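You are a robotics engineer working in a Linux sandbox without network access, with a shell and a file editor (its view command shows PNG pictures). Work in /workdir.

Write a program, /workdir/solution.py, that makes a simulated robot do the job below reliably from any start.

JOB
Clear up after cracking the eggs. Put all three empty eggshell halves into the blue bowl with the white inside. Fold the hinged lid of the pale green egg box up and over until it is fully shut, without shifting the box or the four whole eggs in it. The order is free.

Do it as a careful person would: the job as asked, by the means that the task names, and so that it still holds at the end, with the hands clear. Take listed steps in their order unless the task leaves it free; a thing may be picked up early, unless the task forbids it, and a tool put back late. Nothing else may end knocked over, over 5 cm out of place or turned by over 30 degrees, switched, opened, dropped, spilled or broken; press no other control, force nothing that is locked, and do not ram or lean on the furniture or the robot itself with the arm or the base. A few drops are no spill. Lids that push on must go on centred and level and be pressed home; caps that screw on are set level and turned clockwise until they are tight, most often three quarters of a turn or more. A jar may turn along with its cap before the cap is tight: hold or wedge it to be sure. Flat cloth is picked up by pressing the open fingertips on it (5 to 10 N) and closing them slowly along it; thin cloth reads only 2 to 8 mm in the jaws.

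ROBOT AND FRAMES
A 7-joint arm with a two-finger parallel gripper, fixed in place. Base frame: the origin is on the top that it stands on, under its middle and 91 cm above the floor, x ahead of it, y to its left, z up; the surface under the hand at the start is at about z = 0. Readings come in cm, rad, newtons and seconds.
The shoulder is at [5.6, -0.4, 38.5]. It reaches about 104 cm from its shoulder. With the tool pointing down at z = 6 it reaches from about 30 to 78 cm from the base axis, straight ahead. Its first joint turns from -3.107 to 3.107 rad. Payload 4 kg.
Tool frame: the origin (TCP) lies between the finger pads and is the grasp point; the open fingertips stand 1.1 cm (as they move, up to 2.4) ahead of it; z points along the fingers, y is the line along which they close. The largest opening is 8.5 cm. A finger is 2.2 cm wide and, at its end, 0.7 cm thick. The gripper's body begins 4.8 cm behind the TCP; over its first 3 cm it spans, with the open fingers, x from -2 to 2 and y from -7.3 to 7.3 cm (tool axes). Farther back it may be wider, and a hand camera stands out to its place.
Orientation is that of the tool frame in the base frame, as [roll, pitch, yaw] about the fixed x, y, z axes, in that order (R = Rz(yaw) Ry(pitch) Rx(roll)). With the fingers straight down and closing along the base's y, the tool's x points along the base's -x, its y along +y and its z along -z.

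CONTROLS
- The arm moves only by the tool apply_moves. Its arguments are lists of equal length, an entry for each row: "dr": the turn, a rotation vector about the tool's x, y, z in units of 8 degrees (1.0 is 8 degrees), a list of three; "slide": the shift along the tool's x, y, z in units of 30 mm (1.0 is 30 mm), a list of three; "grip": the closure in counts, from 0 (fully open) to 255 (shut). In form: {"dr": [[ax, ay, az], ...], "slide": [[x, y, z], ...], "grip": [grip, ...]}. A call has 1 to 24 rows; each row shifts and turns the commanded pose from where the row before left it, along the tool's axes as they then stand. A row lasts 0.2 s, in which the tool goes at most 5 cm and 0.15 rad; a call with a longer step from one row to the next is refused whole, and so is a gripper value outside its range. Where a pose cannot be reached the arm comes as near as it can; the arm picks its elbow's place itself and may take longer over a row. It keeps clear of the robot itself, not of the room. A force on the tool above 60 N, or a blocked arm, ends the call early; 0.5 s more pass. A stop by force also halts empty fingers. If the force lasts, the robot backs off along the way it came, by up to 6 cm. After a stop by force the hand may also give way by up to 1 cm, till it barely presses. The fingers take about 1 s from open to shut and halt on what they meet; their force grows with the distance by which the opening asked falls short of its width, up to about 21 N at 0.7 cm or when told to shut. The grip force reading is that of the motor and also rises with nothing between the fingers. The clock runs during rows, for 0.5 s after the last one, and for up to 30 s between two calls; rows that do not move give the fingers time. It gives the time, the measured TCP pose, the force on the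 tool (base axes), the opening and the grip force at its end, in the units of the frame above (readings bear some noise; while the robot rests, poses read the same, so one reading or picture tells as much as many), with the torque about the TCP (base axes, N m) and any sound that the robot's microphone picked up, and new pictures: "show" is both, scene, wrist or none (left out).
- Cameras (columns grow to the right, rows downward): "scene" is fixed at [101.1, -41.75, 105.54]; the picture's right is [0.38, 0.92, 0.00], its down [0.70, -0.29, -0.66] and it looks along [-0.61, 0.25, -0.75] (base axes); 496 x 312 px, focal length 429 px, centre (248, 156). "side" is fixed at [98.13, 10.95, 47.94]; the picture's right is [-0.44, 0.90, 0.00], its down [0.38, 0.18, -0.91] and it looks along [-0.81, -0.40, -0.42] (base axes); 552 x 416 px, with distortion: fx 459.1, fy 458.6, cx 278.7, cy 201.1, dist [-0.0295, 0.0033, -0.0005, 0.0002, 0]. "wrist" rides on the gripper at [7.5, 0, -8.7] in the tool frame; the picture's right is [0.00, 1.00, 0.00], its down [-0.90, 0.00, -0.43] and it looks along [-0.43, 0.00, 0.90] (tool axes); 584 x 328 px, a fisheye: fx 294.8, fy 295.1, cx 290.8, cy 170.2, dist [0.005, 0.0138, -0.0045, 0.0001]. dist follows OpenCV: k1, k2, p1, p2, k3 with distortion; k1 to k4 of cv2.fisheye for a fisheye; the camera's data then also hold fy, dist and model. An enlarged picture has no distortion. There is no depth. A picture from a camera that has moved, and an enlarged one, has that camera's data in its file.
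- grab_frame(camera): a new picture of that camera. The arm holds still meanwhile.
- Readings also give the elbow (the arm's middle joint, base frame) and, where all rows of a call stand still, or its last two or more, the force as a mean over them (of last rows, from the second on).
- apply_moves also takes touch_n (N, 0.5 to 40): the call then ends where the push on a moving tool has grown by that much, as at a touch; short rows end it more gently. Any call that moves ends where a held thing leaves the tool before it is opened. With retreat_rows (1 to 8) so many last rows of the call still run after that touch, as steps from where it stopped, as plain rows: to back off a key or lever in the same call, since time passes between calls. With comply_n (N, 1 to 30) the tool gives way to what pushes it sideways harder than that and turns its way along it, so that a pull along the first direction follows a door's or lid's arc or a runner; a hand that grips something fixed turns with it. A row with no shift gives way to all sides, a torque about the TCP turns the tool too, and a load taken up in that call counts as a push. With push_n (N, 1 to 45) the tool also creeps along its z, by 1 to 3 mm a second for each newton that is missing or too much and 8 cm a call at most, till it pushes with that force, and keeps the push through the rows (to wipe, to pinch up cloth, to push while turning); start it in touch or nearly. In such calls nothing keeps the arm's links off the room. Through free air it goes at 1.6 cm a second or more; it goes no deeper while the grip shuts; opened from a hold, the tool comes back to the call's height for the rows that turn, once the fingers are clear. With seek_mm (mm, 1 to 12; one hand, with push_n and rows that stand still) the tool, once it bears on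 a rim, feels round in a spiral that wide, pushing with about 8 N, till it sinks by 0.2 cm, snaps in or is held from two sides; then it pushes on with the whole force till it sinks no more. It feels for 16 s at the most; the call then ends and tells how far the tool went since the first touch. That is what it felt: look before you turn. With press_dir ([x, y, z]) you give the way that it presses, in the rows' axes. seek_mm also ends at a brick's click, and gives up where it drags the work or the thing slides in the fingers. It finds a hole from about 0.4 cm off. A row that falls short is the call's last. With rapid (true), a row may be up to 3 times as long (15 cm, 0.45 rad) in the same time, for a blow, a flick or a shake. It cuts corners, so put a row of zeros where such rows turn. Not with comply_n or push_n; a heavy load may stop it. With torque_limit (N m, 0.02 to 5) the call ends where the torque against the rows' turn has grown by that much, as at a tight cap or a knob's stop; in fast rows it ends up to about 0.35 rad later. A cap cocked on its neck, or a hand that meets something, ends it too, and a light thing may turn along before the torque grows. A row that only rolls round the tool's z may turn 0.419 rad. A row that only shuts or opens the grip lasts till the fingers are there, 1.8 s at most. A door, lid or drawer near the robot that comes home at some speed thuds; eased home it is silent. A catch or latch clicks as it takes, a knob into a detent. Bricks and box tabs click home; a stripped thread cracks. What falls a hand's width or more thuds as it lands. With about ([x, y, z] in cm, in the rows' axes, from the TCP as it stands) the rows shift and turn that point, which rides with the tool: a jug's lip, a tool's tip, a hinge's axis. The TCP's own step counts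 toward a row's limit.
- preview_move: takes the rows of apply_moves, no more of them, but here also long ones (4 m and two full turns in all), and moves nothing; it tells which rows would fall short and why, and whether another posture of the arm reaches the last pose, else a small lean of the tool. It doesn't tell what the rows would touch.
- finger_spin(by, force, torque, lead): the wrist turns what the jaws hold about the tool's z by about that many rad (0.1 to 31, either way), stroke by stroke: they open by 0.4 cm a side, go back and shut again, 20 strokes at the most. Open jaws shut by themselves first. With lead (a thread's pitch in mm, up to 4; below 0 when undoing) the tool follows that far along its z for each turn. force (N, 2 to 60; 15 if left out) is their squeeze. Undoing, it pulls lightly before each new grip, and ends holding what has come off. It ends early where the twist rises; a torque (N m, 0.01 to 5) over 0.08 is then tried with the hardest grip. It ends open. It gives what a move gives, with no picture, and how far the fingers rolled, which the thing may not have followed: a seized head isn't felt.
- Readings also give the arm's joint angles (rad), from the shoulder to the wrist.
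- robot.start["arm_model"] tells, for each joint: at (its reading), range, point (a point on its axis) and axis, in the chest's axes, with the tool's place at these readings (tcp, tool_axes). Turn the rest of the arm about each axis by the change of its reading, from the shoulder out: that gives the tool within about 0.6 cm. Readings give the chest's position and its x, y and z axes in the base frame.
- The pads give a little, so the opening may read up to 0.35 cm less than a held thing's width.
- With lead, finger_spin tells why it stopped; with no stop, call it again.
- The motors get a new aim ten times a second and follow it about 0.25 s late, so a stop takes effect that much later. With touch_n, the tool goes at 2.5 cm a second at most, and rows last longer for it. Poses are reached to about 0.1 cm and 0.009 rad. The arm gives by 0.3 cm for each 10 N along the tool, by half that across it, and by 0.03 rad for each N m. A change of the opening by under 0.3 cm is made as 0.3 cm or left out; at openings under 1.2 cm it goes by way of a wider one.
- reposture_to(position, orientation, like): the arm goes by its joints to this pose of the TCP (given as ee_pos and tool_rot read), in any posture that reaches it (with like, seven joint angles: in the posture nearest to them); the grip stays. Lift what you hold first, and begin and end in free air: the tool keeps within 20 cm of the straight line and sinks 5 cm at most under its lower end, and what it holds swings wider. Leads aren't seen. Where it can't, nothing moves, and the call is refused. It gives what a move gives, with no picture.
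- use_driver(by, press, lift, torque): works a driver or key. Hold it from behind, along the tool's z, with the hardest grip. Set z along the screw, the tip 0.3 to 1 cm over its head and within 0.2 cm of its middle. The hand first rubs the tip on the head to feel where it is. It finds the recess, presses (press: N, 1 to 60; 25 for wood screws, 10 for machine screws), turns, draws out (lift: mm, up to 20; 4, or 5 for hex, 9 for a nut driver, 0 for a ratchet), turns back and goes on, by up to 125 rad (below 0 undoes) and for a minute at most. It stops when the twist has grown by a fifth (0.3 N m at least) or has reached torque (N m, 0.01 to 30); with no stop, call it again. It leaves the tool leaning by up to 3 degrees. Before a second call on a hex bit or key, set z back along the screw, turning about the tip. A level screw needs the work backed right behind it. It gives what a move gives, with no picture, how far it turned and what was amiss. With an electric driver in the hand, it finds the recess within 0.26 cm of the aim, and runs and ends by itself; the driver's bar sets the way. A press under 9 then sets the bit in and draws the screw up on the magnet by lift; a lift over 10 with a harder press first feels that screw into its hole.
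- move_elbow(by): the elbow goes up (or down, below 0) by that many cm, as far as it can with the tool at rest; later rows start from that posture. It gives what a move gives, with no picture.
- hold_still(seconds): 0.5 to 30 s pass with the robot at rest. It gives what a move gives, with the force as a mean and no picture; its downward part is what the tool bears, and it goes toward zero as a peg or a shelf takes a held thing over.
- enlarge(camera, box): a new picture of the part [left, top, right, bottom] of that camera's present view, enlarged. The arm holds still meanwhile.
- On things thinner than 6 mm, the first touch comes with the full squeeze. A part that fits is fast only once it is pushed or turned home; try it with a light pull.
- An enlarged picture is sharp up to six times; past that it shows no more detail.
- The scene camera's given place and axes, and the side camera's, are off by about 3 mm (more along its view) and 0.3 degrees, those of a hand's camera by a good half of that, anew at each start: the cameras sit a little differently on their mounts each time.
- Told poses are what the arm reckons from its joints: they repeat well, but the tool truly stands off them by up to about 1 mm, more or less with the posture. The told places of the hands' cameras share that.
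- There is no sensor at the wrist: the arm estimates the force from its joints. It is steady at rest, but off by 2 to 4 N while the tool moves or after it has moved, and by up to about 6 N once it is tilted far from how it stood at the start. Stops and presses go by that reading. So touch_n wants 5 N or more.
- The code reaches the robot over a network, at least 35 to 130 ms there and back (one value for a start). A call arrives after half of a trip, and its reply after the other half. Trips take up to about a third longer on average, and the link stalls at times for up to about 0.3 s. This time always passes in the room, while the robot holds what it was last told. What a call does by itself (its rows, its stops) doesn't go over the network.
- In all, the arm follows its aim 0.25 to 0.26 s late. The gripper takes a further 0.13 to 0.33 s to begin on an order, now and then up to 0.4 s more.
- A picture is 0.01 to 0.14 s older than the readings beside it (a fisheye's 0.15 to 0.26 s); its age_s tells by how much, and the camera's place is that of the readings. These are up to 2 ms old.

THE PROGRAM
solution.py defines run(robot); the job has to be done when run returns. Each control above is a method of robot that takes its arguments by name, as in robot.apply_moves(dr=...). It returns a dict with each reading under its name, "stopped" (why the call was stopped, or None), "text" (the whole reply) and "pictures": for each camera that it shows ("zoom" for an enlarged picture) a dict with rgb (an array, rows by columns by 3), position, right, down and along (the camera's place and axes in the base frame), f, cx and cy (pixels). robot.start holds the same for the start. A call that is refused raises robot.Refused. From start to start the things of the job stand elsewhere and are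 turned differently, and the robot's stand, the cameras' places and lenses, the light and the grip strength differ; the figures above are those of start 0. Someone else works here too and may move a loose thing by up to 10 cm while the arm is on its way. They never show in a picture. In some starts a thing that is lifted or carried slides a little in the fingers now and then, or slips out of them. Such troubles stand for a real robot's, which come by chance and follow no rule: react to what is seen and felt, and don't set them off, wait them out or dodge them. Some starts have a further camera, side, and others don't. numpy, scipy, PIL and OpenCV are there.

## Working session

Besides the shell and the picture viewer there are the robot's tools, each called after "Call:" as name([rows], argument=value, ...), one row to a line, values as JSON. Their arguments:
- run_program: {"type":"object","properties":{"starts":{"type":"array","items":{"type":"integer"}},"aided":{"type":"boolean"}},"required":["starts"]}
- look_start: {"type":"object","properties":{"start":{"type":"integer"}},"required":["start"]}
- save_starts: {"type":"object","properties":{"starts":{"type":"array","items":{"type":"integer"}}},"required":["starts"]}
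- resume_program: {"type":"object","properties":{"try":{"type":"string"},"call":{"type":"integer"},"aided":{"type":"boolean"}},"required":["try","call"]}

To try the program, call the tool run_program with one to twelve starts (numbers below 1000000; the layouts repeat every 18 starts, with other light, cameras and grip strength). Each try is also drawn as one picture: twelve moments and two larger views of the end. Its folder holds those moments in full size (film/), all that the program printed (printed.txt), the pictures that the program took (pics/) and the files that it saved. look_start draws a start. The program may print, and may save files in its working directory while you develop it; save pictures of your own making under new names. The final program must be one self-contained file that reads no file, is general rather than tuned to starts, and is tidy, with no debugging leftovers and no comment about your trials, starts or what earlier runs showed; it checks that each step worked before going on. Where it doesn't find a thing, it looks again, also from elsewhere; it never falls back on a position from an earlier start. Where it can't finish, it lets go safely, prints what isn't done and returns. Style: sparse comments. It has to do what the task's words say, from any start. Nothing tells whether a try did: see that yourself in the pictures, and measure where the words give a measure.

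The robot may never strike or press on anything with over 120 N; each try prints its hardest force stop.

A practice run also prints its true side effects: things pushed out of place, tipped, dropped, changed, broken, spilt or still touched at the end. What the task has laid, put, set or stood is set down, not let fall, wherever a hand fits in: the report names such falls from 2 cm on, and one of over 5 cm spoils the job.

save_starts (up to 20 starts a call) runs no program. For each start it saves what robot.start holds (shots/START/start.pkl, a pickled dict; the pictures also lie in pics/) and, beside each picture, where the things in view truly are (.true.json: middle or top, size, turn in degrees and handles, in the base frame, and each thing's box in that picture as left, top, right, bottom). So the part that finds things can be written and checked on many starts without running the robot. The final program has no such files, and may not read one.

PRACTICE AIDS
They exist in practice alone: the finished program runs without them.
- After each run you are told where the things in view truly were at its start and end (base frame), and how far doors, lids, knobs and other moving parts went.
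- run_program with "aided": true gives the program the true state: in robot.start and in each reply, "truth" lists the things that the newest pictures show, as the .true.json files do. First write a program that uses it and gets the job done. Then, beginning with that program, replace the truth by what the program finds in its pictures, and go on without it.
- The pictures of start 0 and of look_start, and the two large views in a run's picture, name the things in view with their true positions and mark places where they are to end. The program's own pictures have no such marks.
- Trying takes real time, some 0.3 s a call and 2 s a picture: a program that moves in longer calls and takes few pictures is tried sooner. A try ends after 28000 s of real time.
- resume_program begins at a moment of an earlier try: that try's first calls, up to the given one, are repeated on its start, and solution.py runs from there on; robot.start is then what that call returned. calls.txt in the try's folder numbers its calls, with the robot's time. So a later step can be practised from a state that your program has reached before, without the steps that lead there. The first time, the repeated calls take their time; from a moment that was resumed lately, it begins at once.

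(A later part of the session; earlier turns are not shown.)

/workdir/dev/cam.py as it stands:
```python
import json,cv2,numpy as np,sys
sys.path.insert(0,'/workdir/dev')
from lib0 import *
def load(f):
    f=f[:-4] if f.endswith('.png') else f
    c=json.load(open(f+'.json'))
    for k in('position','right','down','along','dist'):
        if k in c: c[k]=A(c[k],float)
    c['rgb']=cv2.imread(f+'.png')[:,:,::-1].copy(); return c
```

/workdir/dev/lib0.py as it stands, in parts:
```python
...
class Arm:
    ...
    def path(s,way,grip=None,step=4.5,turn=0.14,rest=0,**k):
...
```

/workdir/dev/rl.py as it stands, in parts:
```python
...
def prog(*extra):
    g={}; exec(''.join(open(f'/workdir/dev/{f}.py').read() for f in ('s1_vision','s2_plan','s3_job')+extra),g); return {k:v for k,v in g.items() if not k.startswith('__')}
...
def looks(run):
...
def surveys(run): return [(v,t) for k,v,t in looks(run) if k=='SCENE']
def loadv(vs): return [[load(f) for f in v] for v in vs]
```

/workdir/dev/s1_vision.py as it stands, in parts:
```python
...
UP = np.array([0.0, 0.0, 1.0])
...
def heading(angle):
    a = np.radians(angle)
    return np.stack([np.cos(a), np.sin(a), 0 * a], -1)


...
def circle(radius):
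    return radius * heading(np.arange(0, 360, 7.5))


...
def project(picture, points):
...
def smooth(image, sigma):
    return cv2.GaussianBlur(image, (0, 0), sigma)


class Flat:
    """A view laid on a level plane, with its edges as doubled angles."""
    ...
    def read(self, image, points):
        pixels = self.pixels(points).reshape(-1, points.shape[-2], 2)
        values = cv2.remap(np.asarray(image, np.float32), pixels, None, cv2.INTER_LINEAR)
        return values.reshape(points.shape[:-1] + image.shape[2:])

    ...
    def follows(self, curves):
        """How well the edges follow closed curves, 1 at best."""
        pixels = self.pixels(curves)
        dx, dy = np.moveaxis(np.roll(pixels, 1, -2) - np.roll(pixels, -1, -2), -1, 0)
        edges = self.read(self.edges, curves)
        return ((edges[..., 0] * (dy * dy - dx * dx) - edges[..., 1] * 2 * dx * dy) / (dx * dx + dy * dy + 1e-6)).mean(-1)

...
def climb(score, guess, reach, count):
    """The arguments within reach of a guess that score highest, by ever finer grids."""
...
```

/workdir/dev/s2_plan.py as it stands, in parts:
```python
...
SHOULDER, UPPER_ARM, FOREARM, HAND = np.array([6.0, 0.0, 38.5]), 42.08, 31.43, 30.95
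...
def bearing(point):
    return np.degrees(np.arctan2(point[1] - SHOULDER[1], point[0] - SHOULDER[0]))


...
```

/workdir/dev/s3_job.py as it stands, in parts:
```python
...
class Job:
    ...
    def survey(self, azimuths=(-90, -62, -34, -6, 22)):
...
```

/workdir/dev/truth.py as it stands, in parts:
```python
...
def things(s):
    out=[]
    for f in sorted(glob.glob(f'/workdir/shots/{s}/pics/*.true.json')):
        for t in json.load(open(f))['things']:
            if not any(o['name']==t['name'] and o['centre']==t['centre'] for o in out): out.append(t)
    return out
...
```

Call:
run_program(starts=[19,22,24,28,30,31,32,34], aided=true)

```text
start 19: the program ran to its end; ended at 89 s after 97 calls; force stops 0; side effects: none; picture: runs/021_start19/film.png
truly, at the start (base frame, cm): egg shell middle [46.3, -9.3, 3.7], turned 160.0 degrees; egg bowl middle [22.0, -32.0, 3.4], turned 180.0 degrees; egg shell middle [20.9, -16.3, 1.3], turned -81.0 degrees; egg shell middle [23.0, -8.4, 1.4], turned -8.0 degrees; egg box lid middle [39.8, -29.0, 4.1], turned to 150.0 degrees (shut 0.0, open 150.0); cane syrup bottle flip lid middle [20.4, -47.0, 17.1], turned to -0.0 degrees (shut 0.0, open 150.0); measuring jug middle [34.0, -50.0, 7.3], turned 20.0 degrees; cane syrup bottle middle [20.5, -47.0, 8.3], turned -100.0 degrees; kitchen roll middle [24.0, -64.0, 11.5], turned 180.0 degrees; egg middle [48.5, -34.1, 3.2], turned 144.0 degrees; dial middle [52.0, -47.0, 4.8], turned to 0.0 degrees (shut 0.0, open 355.0); egg middle [48.5, -29.0, 3.1], turned -95.0 degrees; egg middle [53.4, -34.1, 3.1], turned 85.0 degrees; lid middle [49.0, -65.0, 9.5], turned -170.0 degrees; kitchen timer middle [52.0, -47.0, 1.7], turned -150.0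 degrees; egg middle [53.5, -29.0, 3.2], turned -155.0 degrees
truly, at the end (base frame, cm): egg shell middle [24.4, 1.1, 1.5], turned -130.0 degrees; egg bowl middle [22.0, -32.0, 3.4], turned 180.0 degrees; egg shell middle [20.9, -16.3, 1.3], turned -81.0 degrees; egg shell middle [23.0, -8.4, 1.4], turned -8.0 degrees; egg box lid middle [39.8, -29.0, 4.1], turned to 150.0 degrees (shut 0.0, open 150.0); cane syrup bottle flip lid middle [20.4, -47.0, 17.1], turned to -0.0 degrees (shut 0.0, open 150.0); cane syrup bottle middle [20.5, -47.0, 8.3], turned -100.0 degrees; kitchen roll middle [24.0, -64.0, 11.5], turned 180.0 degrees; measuring jug middle [34.0, -50.0, 7.3], turned 20.0 degrees
truly, parts that move: egg box lid turns from 0 (shut) to 150 (open) degrees: 150 at the start, 150 to 150 on the way, 150 at the end; cane syrup bottle flip lid turns from 0 (shut) to 150 (open) degrees: -0 at the start, -0 to -0 on the way, -0 at the end; dial turns from 0 (shut) to 355 (open) degrees: 0 at the start, 0 to 0 on the way, 0 at the end; waffle iron lid turns from 0 (shut) to 122 (open) degrees: 122 at the start, 122 to 122 on the way, 122 at the end

start 22: the program ran to its end; ended at 83 s after 97 calls; force stops 0; side effects: none; picture: runs/021_start22/film.png
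truly, at the start (base frame, cm): egg shell middle [36.7, -31.3, 3.7], turned -46.0 degrees; egg bowl middle [4.6, -32.6, 3.4], turned -48.0 degrees; egg shell middle [22.0, -18.8, 1.3], turned 52.0 degrees; egg shell middle [31.9, -16.5, 1.4], turned 61.0 degrees; egg box lid middle [14.7, -41.6, 4.1], turned to 150.0 degrees (shut 0.0, open 150.0); waffle iron lid middle [57.6, -20.2, 19.5], turned to 122.0 degrees (shut 0.0, open 122.0); egg middle [20.9, -47.8, 3.1], turned -140.0 degrees; cutting board middle [42.6, -30.2, 1.1], turned 133.0 degrees; egg middle [24.4, -51.3, 3.2], turned 160.0 degrees; dishcloth middle [45.9, -24.5, 2.8], its own corners [[56.5, -25.2, 2.5], [46.4, -14.1, 2.5], [45.7, -14.3, 3.1], [56.1, -25.2, 3.1]], 53% lying open; egg box middle [22.6, -49.5, 1.7], turned 45.0 degrees; egg middle [17.3, -51.3, 3.2], turned 99.0 degrees; egg middle [20.8, -54.8, 3.1], turned 40.0 degrees; waffle iron plug middle [47.2, -61.0, 6.2], turned 135.0 degrees; waffle iron cord middle [57.8, -40.2, 0.5]
truly, at the end (base frame, cm): egg shell middle [36.7, -31.3, 3.7], turned -46.0 degrees; egg bowl middle [4.6, -32.6, 3.4], turned -48.0 degrees; egg shell middle [21.8, -19.7, 1.4], turned -131.0 degrees; egg shell middle [25.7, -18.4, 1.5], turned -54.0 degrees; egg box lid middle [14.7, -41.6, 4.1], turned to 150.0 degrees (shut 0.0, open 150.0); batter ladle middle [34.5, 5.8, 3.0], turned -135.0 degrees; batter bowl middle [55.4, 17.9, 4.5], turned 135.0 degrees; paper towel middle [43.3, -3.2, 0.0], its own corners [[57.8, 3.3, 0.0], [45.9, 12.4, 0.0], [28.8, -9.8, 0.0], [40.8, -18.9, 0.0]], 100% lying open; waffle iron lid middle [57.6, -20.2, 19.5], turned to 122.0 degrees (shut 0.0, open 122.0)
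truly, parts that move: egg box lid turns from 0 (shut) to 150 (open) degrees: 150 at the start, 150 to 150 on the way, 150 at the end; waffle iron lid turns from 0 (shut) to 122 (open) degrees: 122 at the start, 122 to 122 on the way, 122 at the end; cane syrup bottle flip lid turns from 0 (shut) to 150 (open) degrees: -0 at the start, -0 to -0 on the way, -0 at the end; dial turns from 0 (shut) to 355 (open) degrees: 0 at the start, 0 to 0 on the way, 0 at the end

start 24: the program ran to its end; ended at 87 s after 97 calls; force stops 0; side effects: none; picture: runs/021_start24/film.png
truly, at the start (base frame, cm): egg shell middle [42.2, -7.0, 3.7], turned -100.0 degrees; egg bowl middle [11.4, -25.0, 3.4], turned -164.0 degrees; egg shell middle [16.8, -3.9, 1.3], turned -161.0 degrees; egg shell middle [17.6, 5.2, 1.4], turned -60.0 degrees; egg box lid middle [34.9, -24.0, 4.1], turned to 150.0 degrees (shut 0.0, open 150.0); egg middle [43.5, -24.0, 3.1], turned -95.0 degrees; egg middle [43.5, -29.1, 3.2], turned 144.0 degrees; egg middle [48.5, -24.0, 3.2], turned -155.0 degrees; egg middle [48.5, -29.0, 3.1], turned 85.0 degrees; egg box middle [46.0, -24.0, 1.7], turned 90.0 degrees; cane syrup bottle flip lid middle [15.5, -42.0, 17.1], turned to -0.0 degrees (shut 0.0, open 150.0); dial middle [47.0, -42.0, 4.8], turned to 0.0 degrees (shut 0.0, open 355.0); measuring jug middle [29.0, -45.0, 7.3], turned 20.0 degrees; kitchen timer middle [47.0, -42.0, 1.7], turned -150.0 degrees; cane syrup bottle middle [15.5, -42.0, 8.3], turned -100.0 degrees; cutting board middle [46.5, 3.8, 1.1], turned 178.0 degrees
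truly, at the end (base frame, cm): egg shell middle [42.2, -7.0, 3.7], turned -100.0 degrees; egg bowl middle [11.4, -25.0, 3.4], turned -164.0 degrees; egg shell middle [16.4, -0.6, 1.5], turned 103.0 degrees; egg shell middle [26.6, -23.4, 1.4], turned -144.0 degrees; egg box lid middle [34.9, -24.0, 4.1], turned to 150.0 degrees (shut 0.0, open 150.0); cane syrup bottle flip lid middle [15.5, -42.0, 17.1], turned to -0.0 degrees (shut 0.0, open 150.0); cane syrup bottle middle [15.5, -42.0, 8.3], turned -100.0 degrees; kitchen roll middle [19.0, -59.0, 11.5], turned 180.0 degrees; measuring jug middle [29.0, -45.0, 7.3], turned 20.0 degrees
truly, parts that move: egg box lid turns from 0 (shut) to 150 (open) degrees: 150 at the start, 150 to 150 on the way, 150 at the end; cane syrup bottle flip lid turns from 0 (shut) to 150 (open) degrees: -0 at the start, -0 to -0 on the way, -0 at the end; dial turns from 0 (shut) to 355 (open) degrees: 0 at the start, 0 to 0 on the way, 0 at the end; waffle iron lid turns from 0 (shut) to 122 (open) degrees: 122 at the start, 122 to 122 on the way, 122 at the end

start 28: the program ran to its end; ended at 84 s after 97 calls; force stops 0; side effects: none; picture: runs/021_start28/film.png
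truly, at the start (base frame, cm): egg shell middle [44.4, -5.4, 3.7], turned -100.0 degrees; egg bowl middle [22.0, -32.0, 3.4], turned 180.0 degrees; egg shell middle [16.0, 0.8, 1.3], turned -136.0 degrees; egg shell middle [24.2, -17.7, 1.4], turned 132.0 degrees; egg box lid middle [39.8, -29.0, 4.1], turned to 150.0 degrees (shut 0.0, open 150.0); cane syrup bottle flip lid middle [20.4, -47.0, 17.1], turned to -0.0 degrees (shut 0.0, open 150.0); cane syrup bottle middle [20.5, -47.0, 8.3], turned -100.0 degrees; kitchen roll middle [24.0, -64.0, 11.5], turned 180.0 degrees; measuring jug middle [34.0, -50.0, 7.3], turned 20.0 degrees
truly, at the end (base frame, cm): egg shell middle [41.4, -20.0, 1.5], turned -162.0 degrees; egg bowl middle [22.0, -32.0, 3.4], turned 180.0 degrees; egg shell middle [16.0, 0.8, 1.3], turned -136.0 degrees; egg shell middle [24.2, -17.7, 1.4], turned 132.0 degrees; egg box lid middle [39.8, -29.0, 4.1], turned to 150.0 degrees (shut 0.0, open 150.0); cane syrup bottle flip lid middle [20.4, -47.0, 17.1], turned to -0.0 degrees (shut 0.0, open 150.0); cane syrup bottle middle [20.5, -47.0, 8.3], turned -100.0 degrees; kitchen roll middle [24.0, -64.0, 11.5], turned 180.0 degrees; measuring jug middle [34.0, -50.0, 7.3], turned 20.0 degrees
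truly, parts that move: egg box lid turns from 0 (shut) to 150 (open) degrees: 150 at the start, 150 to 150 on the way, 150 at the end; cane syrup bottle flip lid turns from 0 (shut) to 150 (open) degrees: -0 at the start, -0 to -0 on the way, -0 at the end; waffle iron lid turns from 0 (shut) to 122 (open) degrees: 122 at the start, 122 to 122 on the way, 122 at the end; dial turns from 0 (shut) to 355 (open) degrees: 0 at the start, 0 to 0 on the way, 0 at the end

start 30: the program ran to its end; ended at 88 s after 97 calls; force stops 0; side effects: none; picture: runs/021_start30/film.png
truly, at the start (base frame, cm): egg shell middle [46.6, -5.4, 3.7], turned 139.0 degrees; egg bowl middle [15.3, -21.5, 3.4], turned -11.0 degrees; egg shell middle [26.4, 5.1, 1.3], turned -100.0 degrees; egg shell middle [34.3, 4.1, 1.4], turned 76.0 degrees; egg box lid middle [39.8, -24.0, 4.1], turned to 150.0 degrees (shut 0.0, open 150.0); waffle iron lid middle [55.0, 21.5, 19.5], turned to 122.0 degrees (shut 0.0, open 122.0); dishcloth middle [49.8, 10.1, 2.8], its own corners [[57.8, 17.1, 2.5], [42.8, 17.8, 2.5], [42.4, 17.2, 3.1], [57.5, 16.9, 3.1]], 53% lying open; cutting board middle [51.5, 3.8, 1.1], turned 178.0 degrees; paper towel middle [32.9, 23.3, 0.0], its own corners [[38.5, 38.2, 0.0], [23.7, 36.2, 0.0], [27.3, 8.5, 0.0], [42.2, 10.5, 0.0]], 100% lying open
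truly, at the end (base frame, cm): egg shell middle [46.6, -5.4, 3.7], turned 139.0 degrees; egg bowl middle [15.3, -21.5, 3.4], turned -11.0 degrees; egg shell middle [25.0, -6.1, 1.3], turned 113.0 degrees; egg shell middle [34.3, 4.1, 1.4], turned 76.0 degrees; egg box lid middle [39.8, -24.0, 4.1], turned to 150.0 degrees (shut 0.0, open 150.0); cane syrup bottle flip lid middle [20.4, -42.0, 17.1], turned to -0.0 degrees (shut 0.0, open 150.0); cane syrup bottle middle [20.5, -42.0, 8.3], turned -100.0 degrees; kitchen roll middle [24.0, -59.0, 11.5], turned 180.0 degrees; measuring jug middle [34.0, -45.0, 7.3], turned 20.0 degrees
truly, parts that move: egg box lid turns from 0 (shut) to 150 (open) degrees: 150 at the start, 150 to 150 on the way, 150 at the end; waffle iron lid turns from 0 (shut) to 122 (open) degrees: 122 at the start, 122 to 122 on the way, 122 at the end; cane syrup bottle flip lid turns from 0 (shut) to 150 (open) degrees: -0 at the start, -0 to -0 on the way, -0 at the end; dial turns from 0 (shut) to 355 (open) degrees: 0 at the start, 0 to 0 on the way, 0 at the end

start 31: the program ran to its end; ended at 87 s after 96 calls; force stops 0; side effects: none; picture: runs/021_start31/film.png
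truly, at the start (base frame, cm): egg shell middle [41.4, -12.5, 3.7], turned 31.0 degrees; egg bowl middle [16.7, -26.9, 3.4], turned 70.0 degrees; egg shell middle [16.5, -11.1, 1.3], turned 18.0 degrees; egg shell middle [26.4, -5.8, 1.4], turned -172.0 degrees; egg box lid middle [34.8, -29.0, 4.1], turned to 150.0 degrees (shut 0.0, open 150.0); cane syrup bottle flip lid middle [15.4, -47.0, 17.1], turned to -0.0 degrees (shut 0.0, open 150.0); cane syrup bottle middle [15.5, -47.0, 8.3], turned -100.0 degrees; measuring jug middle [29.0, -50.0, 7.3], turned 20.0 degrees; kitchen roll middle [19.0, -64.0, 11.5], turned 180.0 degrees; egg middle [43.5, -34.1, 3.2], turned 144.0 degrees; dial middle [47.0, -47.0, 4.8], turned to 0.0 degrees (shut 0.0, open 355.0); egg middle [43.5, -29.0, 3.1], turned -95.0 degrees; lid middle [44.0, -65.0, 9.5], turned -170.0 degrees; kitchen timer middle [47.0, -47.0, 1.7], turned -150.0 degrees; egg middle [48.4, -34.1, 3.1], turned 85.0 degrees; egg box middle [46.0, -29.0, 1.7], turned 90.0 degrees
truly, at the end (base frame, cm): egg shell middle [41.4, -12.5, 3.7], turned 31.0 degrees; egg bowl middle [16.7, -26.9, 3.4], turned 70.0 degrees; egg shell middle [24.8, -12.1, 1.3], turned 104.0 degrees; egg shell middle [26.4, -5.8, 1.4], turned -172.0 degrees; egg box lid middle [34.8, -29.0, 4.1], turned to 150.0 degrees (shut 0.0, open 150.0); waffle iron lid middle [50.0, 16.5, 19.5], turned to 122.0 degrees (shut 0.0, open 122.0); dishcloth middle [44.8, 5.1, 2.8], its own corners [[52.8, 12.1, 2.5], [37.8, 12.8, 2.5], [37.4, 12.2, 3.1], [52.5, 11.9, 3.1]], 53% lying open; paper towel middle [27.9, 18.3, 0.0], its own corners [[33.5, 33.2, 0.0], [18.7, 31.2, 0.0], [22.3, 3.5, 0.0], [37.2, 5.5, 0.0]], 100% lying open; cutting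 board middle [46.5, -1.2, 1.1], turned 178.0 degrees; batter ladle middle [15.3, 18.5, 3.0], turned -90.0 degrees; waffle iron middle [50.0, 39.5, 4.7], turned 180.0 degrees
truly, parts that move: egg box lid turns from 0 (shut) to 150 (open) degrees: 150 at the start, 150 to 150 on the way, 150 at the end; cane syrup bottle flip lid turns from 0 (shut) to 150 (open) degrees: -0 at the start, -0 to -0 on the way, -0 at the end; dial turns from 0 (shut) to 355 (open) degrees: 0 at the start, 0 to 0 on the way, 0 at the end; waffle iron lid turns from 0 (shut) to 122 (open) degrees: 122 at the start, 122 to 122 on the way, 122 at the end

start 32: the program ran to its end; ended at 95 s after 96 calls; force stops 0; side effects: none; picture: runs/021_start32/film.png
truly, at the start (base frame, cm): egg shell middle [48.4, -6.8, 3.7], turned -81.0 degrees; egg bowl middle [22.0, -24.0, 3.4], turned -59.0 degrees; egg shell middle [17.5, 6.6, 1.3], turned -144.0 degrees; egg shell middle [18.9, -9.6, 1.4], turned 71.0 degrees; egg box lid middle [39.8, -24.0, 4.1], turned to 150.0 degrees (shut 0.0, open 150.0); waffle iron lid middle [55.0, 21.5, 19.5], turned to 122.0 degrees (shut 0.0, open 122.0); cutting board middle [51.5, 3.8, 1.1], turned 178.0 degrees; dishcloth middle [49.8, 10.1, 2.8], its own corners [[57.8, 17.1, 2.5], [42.8, 17.8, 2.5], [42.4, 17.2, 3.1], [57.5, 16.9, 3.1]], 53% lying open; egg middle [53.5, -24.0, 3.2], turned -155.0 degrees; egg middle [48.5, -24.0, 3.1], turned -95.0 degrees; waffle iron plug middle [76.5, -14.7, 6.2], turned 180.0 degrees; egg box middle [51.0, -24.0, 1.7], turned 90.0 degrees; waffle iron cord middle [69.3, 7.4, 0.5]; egg middle [53.4, -29.1, 3.1], turned 85.0 degrees; egg middle [48.5, -29.1, 3.2], turned 144.0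 degrees
truly, at the end (base frame, cm): egg shell middle [48.4, -6.8, 3.7], turned -81.0 degrees; egg bowl middle [22.0, -24.0, 3.4], turned -59.0 degrees; egg shell middle [17.5, 6.6, 1.3], turned -144.0 degrees; egg shell middle [22.4, -10.3, 1.5], turned 1.0 degrees; egg box lid middle [39.8, -24.0, 4.1], turned to 150.0 degrees (shut 0.0, open 150.0); waffle iron lid middle [55.0, 21.5, 19.5], turned to 122.0 degrees (shut 0.0, open 122.0); dishcloth middle [49.8, 10.1, 2.8], its own corners [[57.8, 17.1, 2.5], [42.8, 17.8, 2.5], [42.4, 17.2, 3.1], [57.5, 16.9, 3.1]], 53% lying open; paper towel middle [32.9, 23.3, 0.0], its own corners [[38.5, 38.2, 0.0], [23.7, 36.2, 0.0], [27.3, 8.5, 0.0], [42.2, 10.5, 0.0]], 100% lying open; batter ladle middle [20.3, 23.5, 3.0], turned -90.0 degrees; cutting board middle [51.5, 3.8, 1.1], turned 178.0 degrees
truly, parts that move: egg box lid turns from 0 (shut) to 150 (open) degrees: 150 at the start, 150 to 150 on the way, 150 at the end; waffle iron lid turns from 0 (shut) to 122 (open) degrees: 122 at the start, 122 to 122 on the way, 122 at the end; cane syrup bottle flip lid turns from 0 (shut) to 150 (open) degrees: -0 at the start, -0 to -0 on the way, -0 at the end; dial turns from 0 (shut) to 355 (open) degrees: 0 at the start, 0 to 0 on the way, 0 at the end

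start 34: the program ran to its end; ended at 89 s after 97 calls; force stops 0; side effects: none; picture: runs/021_start34/film.png
truly, at the start (base frame, cm): egg shell middle [51.3, -7.7, 3.7], turned -83.0 degrees; egg bowl middle [27.2, -24.4, 3.4], turned -111.0 degrees; egg shell middle [36.9, -10.9, 1.3], turned 22.0 degrees; egg shell middle [23.9, -2.9, 1.4], turned 150.0 degrees; egg box lid middle [39.8, -24.0, 4.1], turned to 150.0 degrees (shut 0.0, open 150.0); cane syrup bottle flip lid middle [20.4, -42.0, 17.1], turned to -0.0 degrees (shut 0.0, open 150.0); measuring jug middle [34.0, -45.0, 7.3], turned 20.0 degrees; cane syrup bottle middle [20.5, -42.0, 8.3], turned -100.0 degrees; egg middle [48.5, -29.1, 3.2], turned 144.0 degrees; dial middle [52.0, -42.0, 4.8], turned to 0.0 degrees (shut 0.0, open 355.0); egg middle [48.5, -24.0, 3.1], turned -95.0 degrees; kitchen roll middle [24.0, -59.0, 11.5], turned 180.0 degrees; egg middle [53.4, -29.1, 3.1], turned 85.0 degrees; kitchen timer middle [52.0, -42.0, 1.7], turned -150.0 degrees; egg box middle [51.0, -24.0, 1.7], turned 90.0 degrees; egg middle [53.5, -24.0, 3.2], turned -155.0 degrees
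truly, at the end (base frame, cm): egg shell middle [51.3, -7.7, 3.7], turned -83.0 degrees; egg bowl middle [27.2, -24.4, 3.4], turned -111.0 degrees; egg shell middle [36.9, -10.8, 1.3], turned 22.0 degrees; egg shell middle [33.6, -18.1, 1.4], turned -149.0 degrees; egg box lid middle [39.8, -24.0, 4.1], turned to 150.0 degrees (shut 0.0, open 150.0); cane syrup bottle flip lid middle [20.4, -42.0, 17.1], turned to -0.0 degrees (shut 0.0, open 150.0); cane syrup bottle middle [20.5, -42.0, 8.3], turned -100.0 degrees; kitchen roll middle [24.0, -59.0, 11.5], turned 180.0 degrees; measuring jug middle [34.0, -45.0, 7.3], turned 20.0 degrees
truly, parts that move: egg box lid turns from 0 (shut) to 150 (open) degrees: 150 at the start, 150 to 150 on the way, 150 at the end; cane syrup bottle flip lid turns from 0 (shut) to 150 (open) degrees: -0 at the start, -0 to -0 on the way, -0 at the end; dial turns from 0 (shut) to 355 (open) degrees: 0 at the start, 0 to 0 on the way, 0 at the end; waffle iron lid turns from 0 (shut) to 122 (open) degrees: 122 at the start, 122 to 122 on the way, 122 at the end
```

```bash
cd /workdir
cd dev; python3 - <<'EOF'
from rl import *
import glob
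for d in sorted(glob.glob('/workdir/runs/021_*')):
    run=os.path.basename(d); L=looks(run)
    print(run,[(t['centre'],t['tilt']) for t in L[-1][2] if t['name']=='egg shell'])
    print('    ',[l.strip()[:330] for l in open(d+'/log.txt') if '= find_shells' in l][-1][14:])
EOF
cat > t7.py <<'EOF'
from rl import *
import cv2,truth
globals().update(prog())
rows=[]
for d in sorted(glob.glob('/workdir/runs/021_*')):
    run=os.path.basename(d); s=int(run.split('start')[1])
    T={t['size'][2]:np.array(t['centre']) for t in truth.things(s) if t['name']=='egg shell'}
    row={}
    for k,vs,_ in looks(run):
        if k!='inspect': continue
        V=loadv(vs); z=V[2][-1]
        h=min(T,key=lambda h:np.linalg.norm(project(z,T[h])-292)); c=T[h]; ims=[]
        for v in V:
            z=v[-1]; px=project(z,c); r=3.4*z['f']/np.linalg.norm(c-z['position'])
            M=np.array([[r/75,0,px[0]-r],[0,r/75,px[1]-r]],np.float32)
            ims.append(cv2.warpAffine(z['rgb'],M,(150,150),flags=cv2.INTER_CUBIC|cv2.WARP_INVERSE_MAP))
        row[h]=np.hstack(ims)
    rows.append(np.hstack([row[2.7],row[2.9]]))
cv2.imwrite('v.png',np.vstack(rows)[...,::-1])
EOF
python3 t7.py
```

```text
021_start19 [([24.4, 1.1, 1.5], 180), ([20.9, -16.3, 1.3], 0), ([23.0, -8.4, 1.4], 0)]
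     [R[22.86 -8.28  2.94]0.80 R[ 48.34 -28.8    3.59]0.79 R[ 20.86 -16.09   2.75]0.76 R[ 48.14 -33.72   4.21]0.71 R[ 53.26 -28.72   3.92]0.67 R[24.32  1.25  0.75]0.63 R[ 53.16 -33.87   3.88]0.62]
021_start22 [([36.7, -31.3, 3.7], 0), ([21.8, -19.7, 1.4], 52), ([25.7, -18.4, 1.5], 57)]
     [R[ 20.94 -47.82   3.65]0.78 R[ 36.7  -31.27   4.94]0.73 R[ 20.88 -55.     3.65]0.72 R[ 17.29 -51.39   3.69]0.72 R[ 24.6  -51.31   3.75]0.72 R[ 21.51 -19.75   1.4 ]0.60 R[63.04  1.76  1.3 ]0.39 R[ 51.77 -13.86   4.86]0.38]
021_start24 [([42.2, -7.0, 3.7], 0), ([16.4, -0.6, 1.5], 56), ([26.6, -23.4, 1.4], 56)]
     [R[ 43.26 -29.04   4.31]0.85 R[ 43.32 -23.96   4.55]0.83 R[ 48.5  -23.95   4.25]0.79 R[42.18 -7.    5.69]0.79 R[ 48.37 -29.11   4.3 ]0.77 R[16.85 -1.16  2.09]0.57 R[ 26.74 -23.98   2.57]0.54]
021_start28 [([41.4, -20.0, 1.5], 56), ([16.0, 0.8, 1.3], 0), ([24.2, -17.7, 1.4], 0)]
     [R[ 48.68 -29.     4.15]0.78 R[ 48.7  -34.08   4.3 ]0.72 R[16.16  0.88  3.11]0.70 R[ 24.42 -17.7    3.4 ]0.68 R[ 53.63 -28.73   4.79]0.63 R[ 53.48 -34.1    4.44]0.61 R[ 41.74 -20.4    2.3 ]0.54 R[21.28  7.63  0.91]0.38]
021_start30 [([46.6, -5.4, 3.7], 0), ([25.0, -6.1, 1.3], 35), ([34.3, 4.1, 1.4], 0)]
     [R[ 48.81 -23.84   3.4 ]0.80 R[ 48.86 -28.99   2.96]0.78 R[ 53.98 -23.88   3.05]0.75 R[ 53.86 -29.     3.04]0.70 R[46.86 -5.28  4.25]0.69 R[25.12 -5.34  1.04]0.50 R[34.32  4.4   2.04]0.47]
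021_start31 [([41.4, -12.5, 3.7], 0), ([24.8, -12.1, 1.3], 180), ([26.4, -5.8, 1.4], 0)]
     [R[ 43.34 -28.95   3.88]0.87 R[26.45 -5.8   3.05]0.82 R[ 43.19 -33.91   4.36]0.82 R[ 48.3  -33.96   4.  ]0.79 R[ 48.42 -28.95   3.8 ]0.79 R[ 41.36 -12.53   5.5 ]0.75 R[ 24.74 -12.11   0.75]0.67 R[ 42.76 -16.53   0.24]0.42]
021_start32 [([48.4, -6.8, 3.7], 0), ([17.5, 6.6, 1.3], 0), ([22.4, -10.3, 1.5], 56)]
     [R[ 48.17 -24.02   4.1 ]0.82 R[ 48.26 -29.13   3.55]0.81 R[48.25 -6.79  5.21]0.80 R[ 53.38 -24.09   3.36]0.79 R[17.33  6.61  2.46]0.75 R[ 53.06 -29.03   4.05]0.73 R[ 21.87 -10.78   1.51]0.70]
021_start34 [([51.3, -7.7, 3.7], 0), ([36.9, -10.8, 1.3], 0), ([33.6, -18.1, 1.4], 56)]
     [R[ 48.47 -24.48   3.65]0.79 R[ 48.62 -29.55   3.25]0.71 R[ 53.71 -29.6    3.3 ]0.70 R[ 53.65 -24.43   3.36]0.69 R[51.56 -8.04  4.4 ]0.58 R[ 36.98 -11.4    2.61]0.48]
```

View /workdir/dev/v.png

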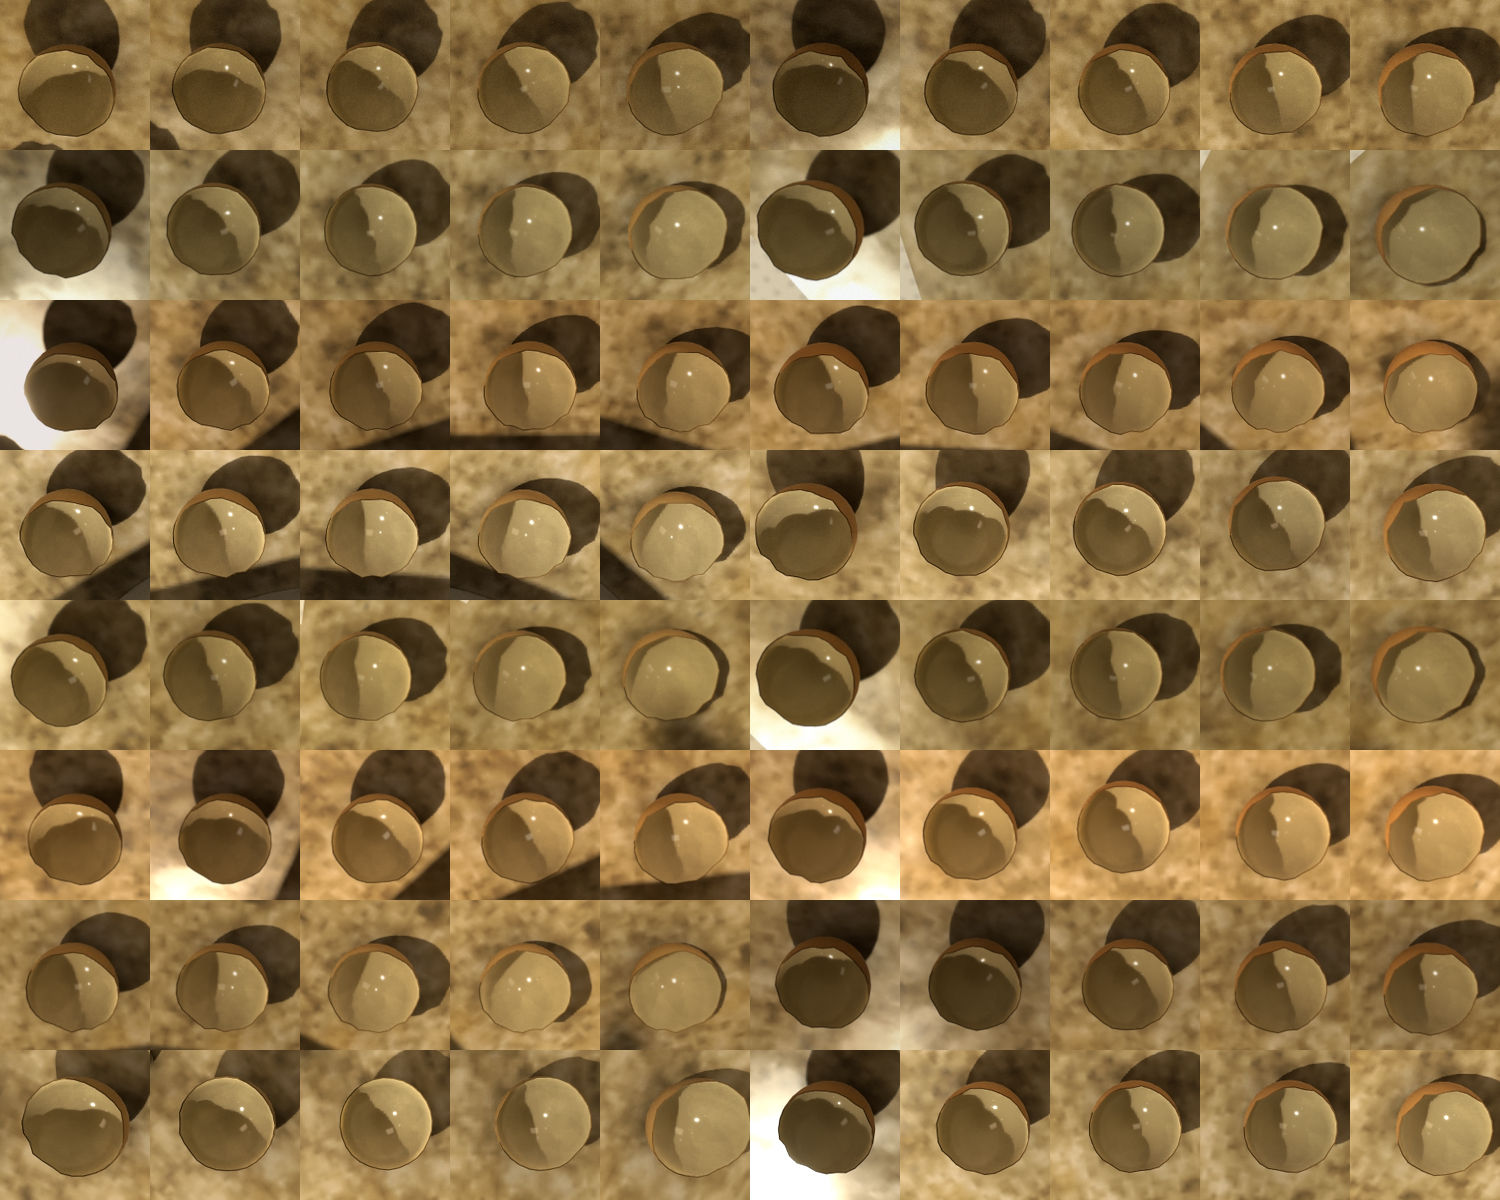

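```bash
cd /workdir/dev; cat > t6.py <<'EOF'
from rl import *
import cv2,truth,pickle
from multiprocessing import Pool
globals().update(prog())
def level(flats,images,points,reach):
    def alike(z):
        g=np.array([f.read(im,points+np.float32(z*UP)).ravel() for f,im in zip(flats,images)])
        g-=g.mean(1,keepdims=True); g/=np.linalg.norm(g,axis=1,keepdims=True)+1e-6
        return ((g@g.T).sum()-len(g))/len(g)/(len(g)-1)
    z=climb(lambda tr:[alike(t[0]) for t in tr],np.zeros(1),(reach,),21)[0]
    return z,alike(z)
def annulus(c,radii): return np.array([c+r*heading(np.arange(0,360,1.5)) for r in radii],np.float32)
def job(run):
    s=int(run.split('start')[1])
    T={t['size'][2]:np.array(t['centre']) for t in truth.things(s) if t['name']=='egg shell'}
    res={}
    for k,vs,_ in looks(run):
        if k!='inspect': continue
        V=loadv(vs); z=V[2][-1]
        h=min(T,key=lambda h:np.linalg.norm(project(z,T[h])-292)); c=T[h].copy(); c[2]=2.6
        out=[]
        for idx in ((0,1,2,3,4),(0,2,4)):
            W=[V[i] for i in idx]
            near=[Flat(v,c,3.5,0.04,c[2]) for v in W]
            m=climb(lambda tr: sum(f.follows(tr[:,None]+circle(2.0)) for f in near),c,(.5,.5,1),9)
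            G=[Flat(v,c,7,0.07,0.0) for v in W]
            z0,q=level(G,[(smooth(f.colour.mean(-1),1.2)-smooth(f.colour.mean(-1),4)).clip(-.04,.04) for f in G],annulus(c*[1,1,0],np.arange(3,6,.1)),1.2)
            grey=[f.colour.mean(-1) for f in near]
            ridge=[np.minimum(cv2.morphologyEx(smooth(g,.6),cv2.MORPH_BLACKHAT,cv2.getStructuringElement(2,(7,7))),.12) for g in grey]
            r=[m[2]-z0]
            for sg in (1.5,3):
                z1,q1=level(near,[smooth(x,sg) for x in ridge],annulus(m,np.arange(1.6,2.4,.04)),.6)
                r.append(m[2]+z1-z0)
            # ridge circle fit
            sm=[smooth(x,2.5) for x in ridge]
            m2=climb(lambda tr: sum(f.read(x,tr[:,None]+circle(1.98)).mean(-1) for f,x in zip(near,sm)),m,(.2,.2,.5),9)
            r.append(m2[2]-z0)
            out+=r+[q]
        res[h]=np.array(out)
    return run,res
runs=[os.path.basename(d) for d in sorted(glob.glob('/workdir/runs/021_*'))]
R=Pool(2).map(job,runs)
for run,res in R: print(run[4:],res[2.7],res[2.9])
A=np.array([r[2.7] for _,r in R]);B=np.array([r[2.9] for _,r in R])
print('diff',(B-A).mean(0),'sd',(B-A).std(0),'min',(B-A).min(0)); print(A.std(0),B.std(0))
EOF
time python3 t6.py
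```

```text
start19 [2.67 2.64 2.58 2.67 0.79 2.63 2.62 2.56 2.66 0.73] [2.87 2.85 2.85 2.87 0.7  2.89 2.84 2.84 2.87 0.65]
start22 [2.69 2.76 2.72 2.76 0.5  2.73 2.85 2.77 2.82 0.36] [2.76 3.   2.95 2.85 0.39 2.8  2.99 2.94 2.91 0.24]
start24 [2.69 2.62 2.64 2.64 0.73 2.68 2.58 2.59 2.6  0.61] [2.88 2.81 2.81 2.83 0.78 2.88 2.83 2.85 2.85 0.75]
start28 [2.68 2.59 2.57 2.77 0.65 2.62 2.66 2.59 2.75 0.52] [2.72 2.93 2.89 2.95 0.56 2.86 2.94 2.89 2.95 0.49]
start30 [2.91 2.61 2.58 2.71 0.41 2.94 2.74 2.68 2.75 0.32] [2.76 3.06 2.89 2.82 0.39 3.07 2.98 2.91 2.82 0.26]
start31 [2.63 2.54 2.57 2.63 0.7  2.64 2.58 2.68 2.66 0.7 ] [2.89 2.72 2.74 2.81 0.51 2.92 2.78 2.74 2.82 0.43]
start32 [2.66 2.62 2.59 2.71 0.83 2.66 2.68 2.62 2.72 0.81] [2.88 2.86 2.84 2.86 0.71 2.86 2.89 2.87 2.89 0.67]
start34 [2.95 2.02 2.02 2.17 0.35 2.98 3.54 3.91 2.2  0.18] [2.37 2.27 2.38 2.24 0.3  2.67 2.19 2.32 2.2  0.18]
diff [ 0.03  0.26  0.26  0.15 -0.08  0.13  0.03 -0.    0.14 -0.07] sd [0.26 0.08 0.06 0.05 0.07 0.18 0.52 0.6  0.08 0.11] min [-0.58  0.19  0.17  0.07 -0.19 -0.31 -1.35 -1.59 -0.   -0.26]
[0.11 0.21 0.2  0.18 0.17 0.13 0.3  0.42 0.18 0.21] [0.16 0.23 0.17 0.21 0.16 0.11 0.24 0.19 0.23 0.2 ]
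real	0m5.299s
user	0m9.604s
sys	0m0.624s
```

```bash
cd /workdir/dev; cat > t8.py <<'EOF'
from rl import *
import cv2,truth
globals().update(prog())
def grain(f):
    g=f.colour.mean(-1); return np.float32((smooth(g,1.0)-smooth(g,4)).clip(-.04,.04)*f.seen)
def shift(a,b,m=14):
    r=cv2.matchTemplate(b,a[m:-m,m:-m],cv2.TM_CCOEFF_NORMED); r=cv2.resize(r,None,fx=5,fy=5,interpolation=cv2.INTER_CUBIC)
    y,x=np.unravel_index(r.argmax(),r.shape); return (np.array([x,y])+.5)/5-.5-m,r.max()
for run in ['021_start34','021_start30','021_start19','021_start22']:
    S=surveys(run); A,B=loadv(S[0][0]),loadv(S[-1][0])
    az=lambda v:round(float(bearing(np.array(v[0]['position']))))
    print(run,[az(v) for v in A],[az(v) for v in B],[p.get('age_s') for p in A[1]])
    for a in A:
        b=min(B,key=lambda v:abs(az(v)-az(a))); c=np.array(a[0]['position'])-6*heading(az(a))
        s,q=shift(grain(Flat(a,c,10,.07,0)),grain(Flat(b,c,10,.07,0))); s=s*.07
        s2,q2=shift(grain(Flat(a[:1],c,10,.07,0)),grain(Flat(a[1:],c,10,.07,0))); s2=s2*.07
        h=heading(az(a))[:2]; t=np.array([-h[1],h[0]])
        print('   same place',az(a),np.array([s@h,s@t]),round(q,2),'| whole vs zoom',np.array([s2@h,s2@t]),round(q2,2))
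    for a,b in zip(A,A[1:]):
        m=(az(a)+az(b))/2; c=SHOULDER+27*heading(m)
        s,q=shift(grain(Flat(a,c,10,.07,0)),grain(Flat(b,c,10,.07,0))); s=s*.07*np.sign(az(b)-az(a))
        h=heading(m)[:2]; t=np.array([-h[1],h[0]])
        print('   pair',m,np.array([s@h,s@t]),round(q,2))
EOF
python3 t8.py
```

```text
021_start34 [-90, -62, -34, -6, 22] [22, -6, -34, -62, -90] [0.224, 0.251, 0.254, 0.224]
   same place -90 [ 0.04 -0.01] 0.99 | whole vs zoom [-0.17  0.01] 0.88
   same place -62 [-0.03  0.  ] 0.96 | whole vs zoom [-0.12 -0.05] 0.84
   same place -34 [-0.02 -0.02] 0.87 | whole vs zoom [-0.06 -0.09] 0.8
   same place -6 [-0.03 -0.02] 0.97 | whole vs zoom [-0.07 -0.13] 0.85
   same place 22 [-0.01 -0.06] 0.97 | whole vs zoom [ 0.02 -0.07] 0.82
   pair -76.0 [0.27 0.09] 0.91
   pair -48.0 [0.24 0.1 ] 0.58
   pair -20.0 [0.25 0.06] 0.81
   pair 8.0 [0.22 0.13] 0.95
021_start30 [22, -6, -34, -62, -90] [22, -6, -34, -62, -90] [0.165, 0.158, 0.184, 0.167]
   same place 22 [-0.09 -0.01] 0.88 | whole vs zoom [-0.08 -0.08] 0.75
   same place -6 [-0.03  0.01] 0.98 | whole vs zoom [-0.09  0.06] 0.79
   same place -34 [-0.04 -0.01] 0.98 | whole vs zoom [-0.04 -0.04] 0.83
   same place -62 [-0.   -0.03] 0.98 | whole vs zoom [-0.03  0.03] 0.81
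   same place -90 [ 0.03 -0.04] 0.99 | whole vs zoom [-0.08 -0.03] 0.81
   pair 8.0 [-0.15  0.27] 0.81
   pair -20.0 [-0.1   0.25] 0.94
   pair -48.0 [-0.11  0.25] 0.73
   pair -76.0 [-0.07  0.25] 0.66
021_start19 [-90, -62, -34, -6, 22] [22, -6, -34, -62, -90] [0.169, 0.182, 0.183, 0.173]
   same place -90 [-0.03 -0.04] 0.88 | whole vs zoom [-0.04 -0.01] 0.76
   same place -62 [0.   0.03] 0.92 | whole vs zoom [-0.02 -0.07] 0.74
   same place -34 [-0.02  0.  ] 0.96 | whole vs zoom [-0.02  0.03] 0.85
   same place -6 [-0.    0.03] 0.92 | whole vs zoom [-0.04 -0.06] 0.81
   same place 22 [-0.    0.03] 0.86 | whole vs zoom [-0.05 -0.05] 0.7
   pair -76.0 [-0.04 -0.03] 0.75
   pair -48.0 [-0.03 -0.01] 0.74
   pair -20.0 [-0.02 -0.04] 0.93
   pair 8.0 [-0.02 -0.03] 0.92
021_start22 [-90, -62, -34, -6, 22] [-90, -62, -34, -6, 22] [0.205, 0.212, 0.205, 0.222]
   same place -90 [-0.01 -0.03] 0.97 | whole vs zoom [-0.06  0.01] 0.75
   same place -62 [-0.03 -0.02] 0.87 | whole vs zoom [-0.07 -0.1 ] 0.82
   same place -34 [0.01 0.04] 0.82 | whole vs zoom [-0.01 -0.06] 0.79
   same place -6 [0.04 0.17] 0.97 | whole vs zoom [-0.15 -0.21] 0.75
   same place 22 [-0.02  0.02] 0.99 | whole vs zoom [-0.07 -0.09] 0.84
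   pair -76.0 [-0.12 -0.01] 0.73
   pair -48.0 [-0.17 -0.04] 0.83
   pair -20.0 [-0.17 -0.15] 0.85
   pair 8.0 [-0.1   0.13] 0.68
```

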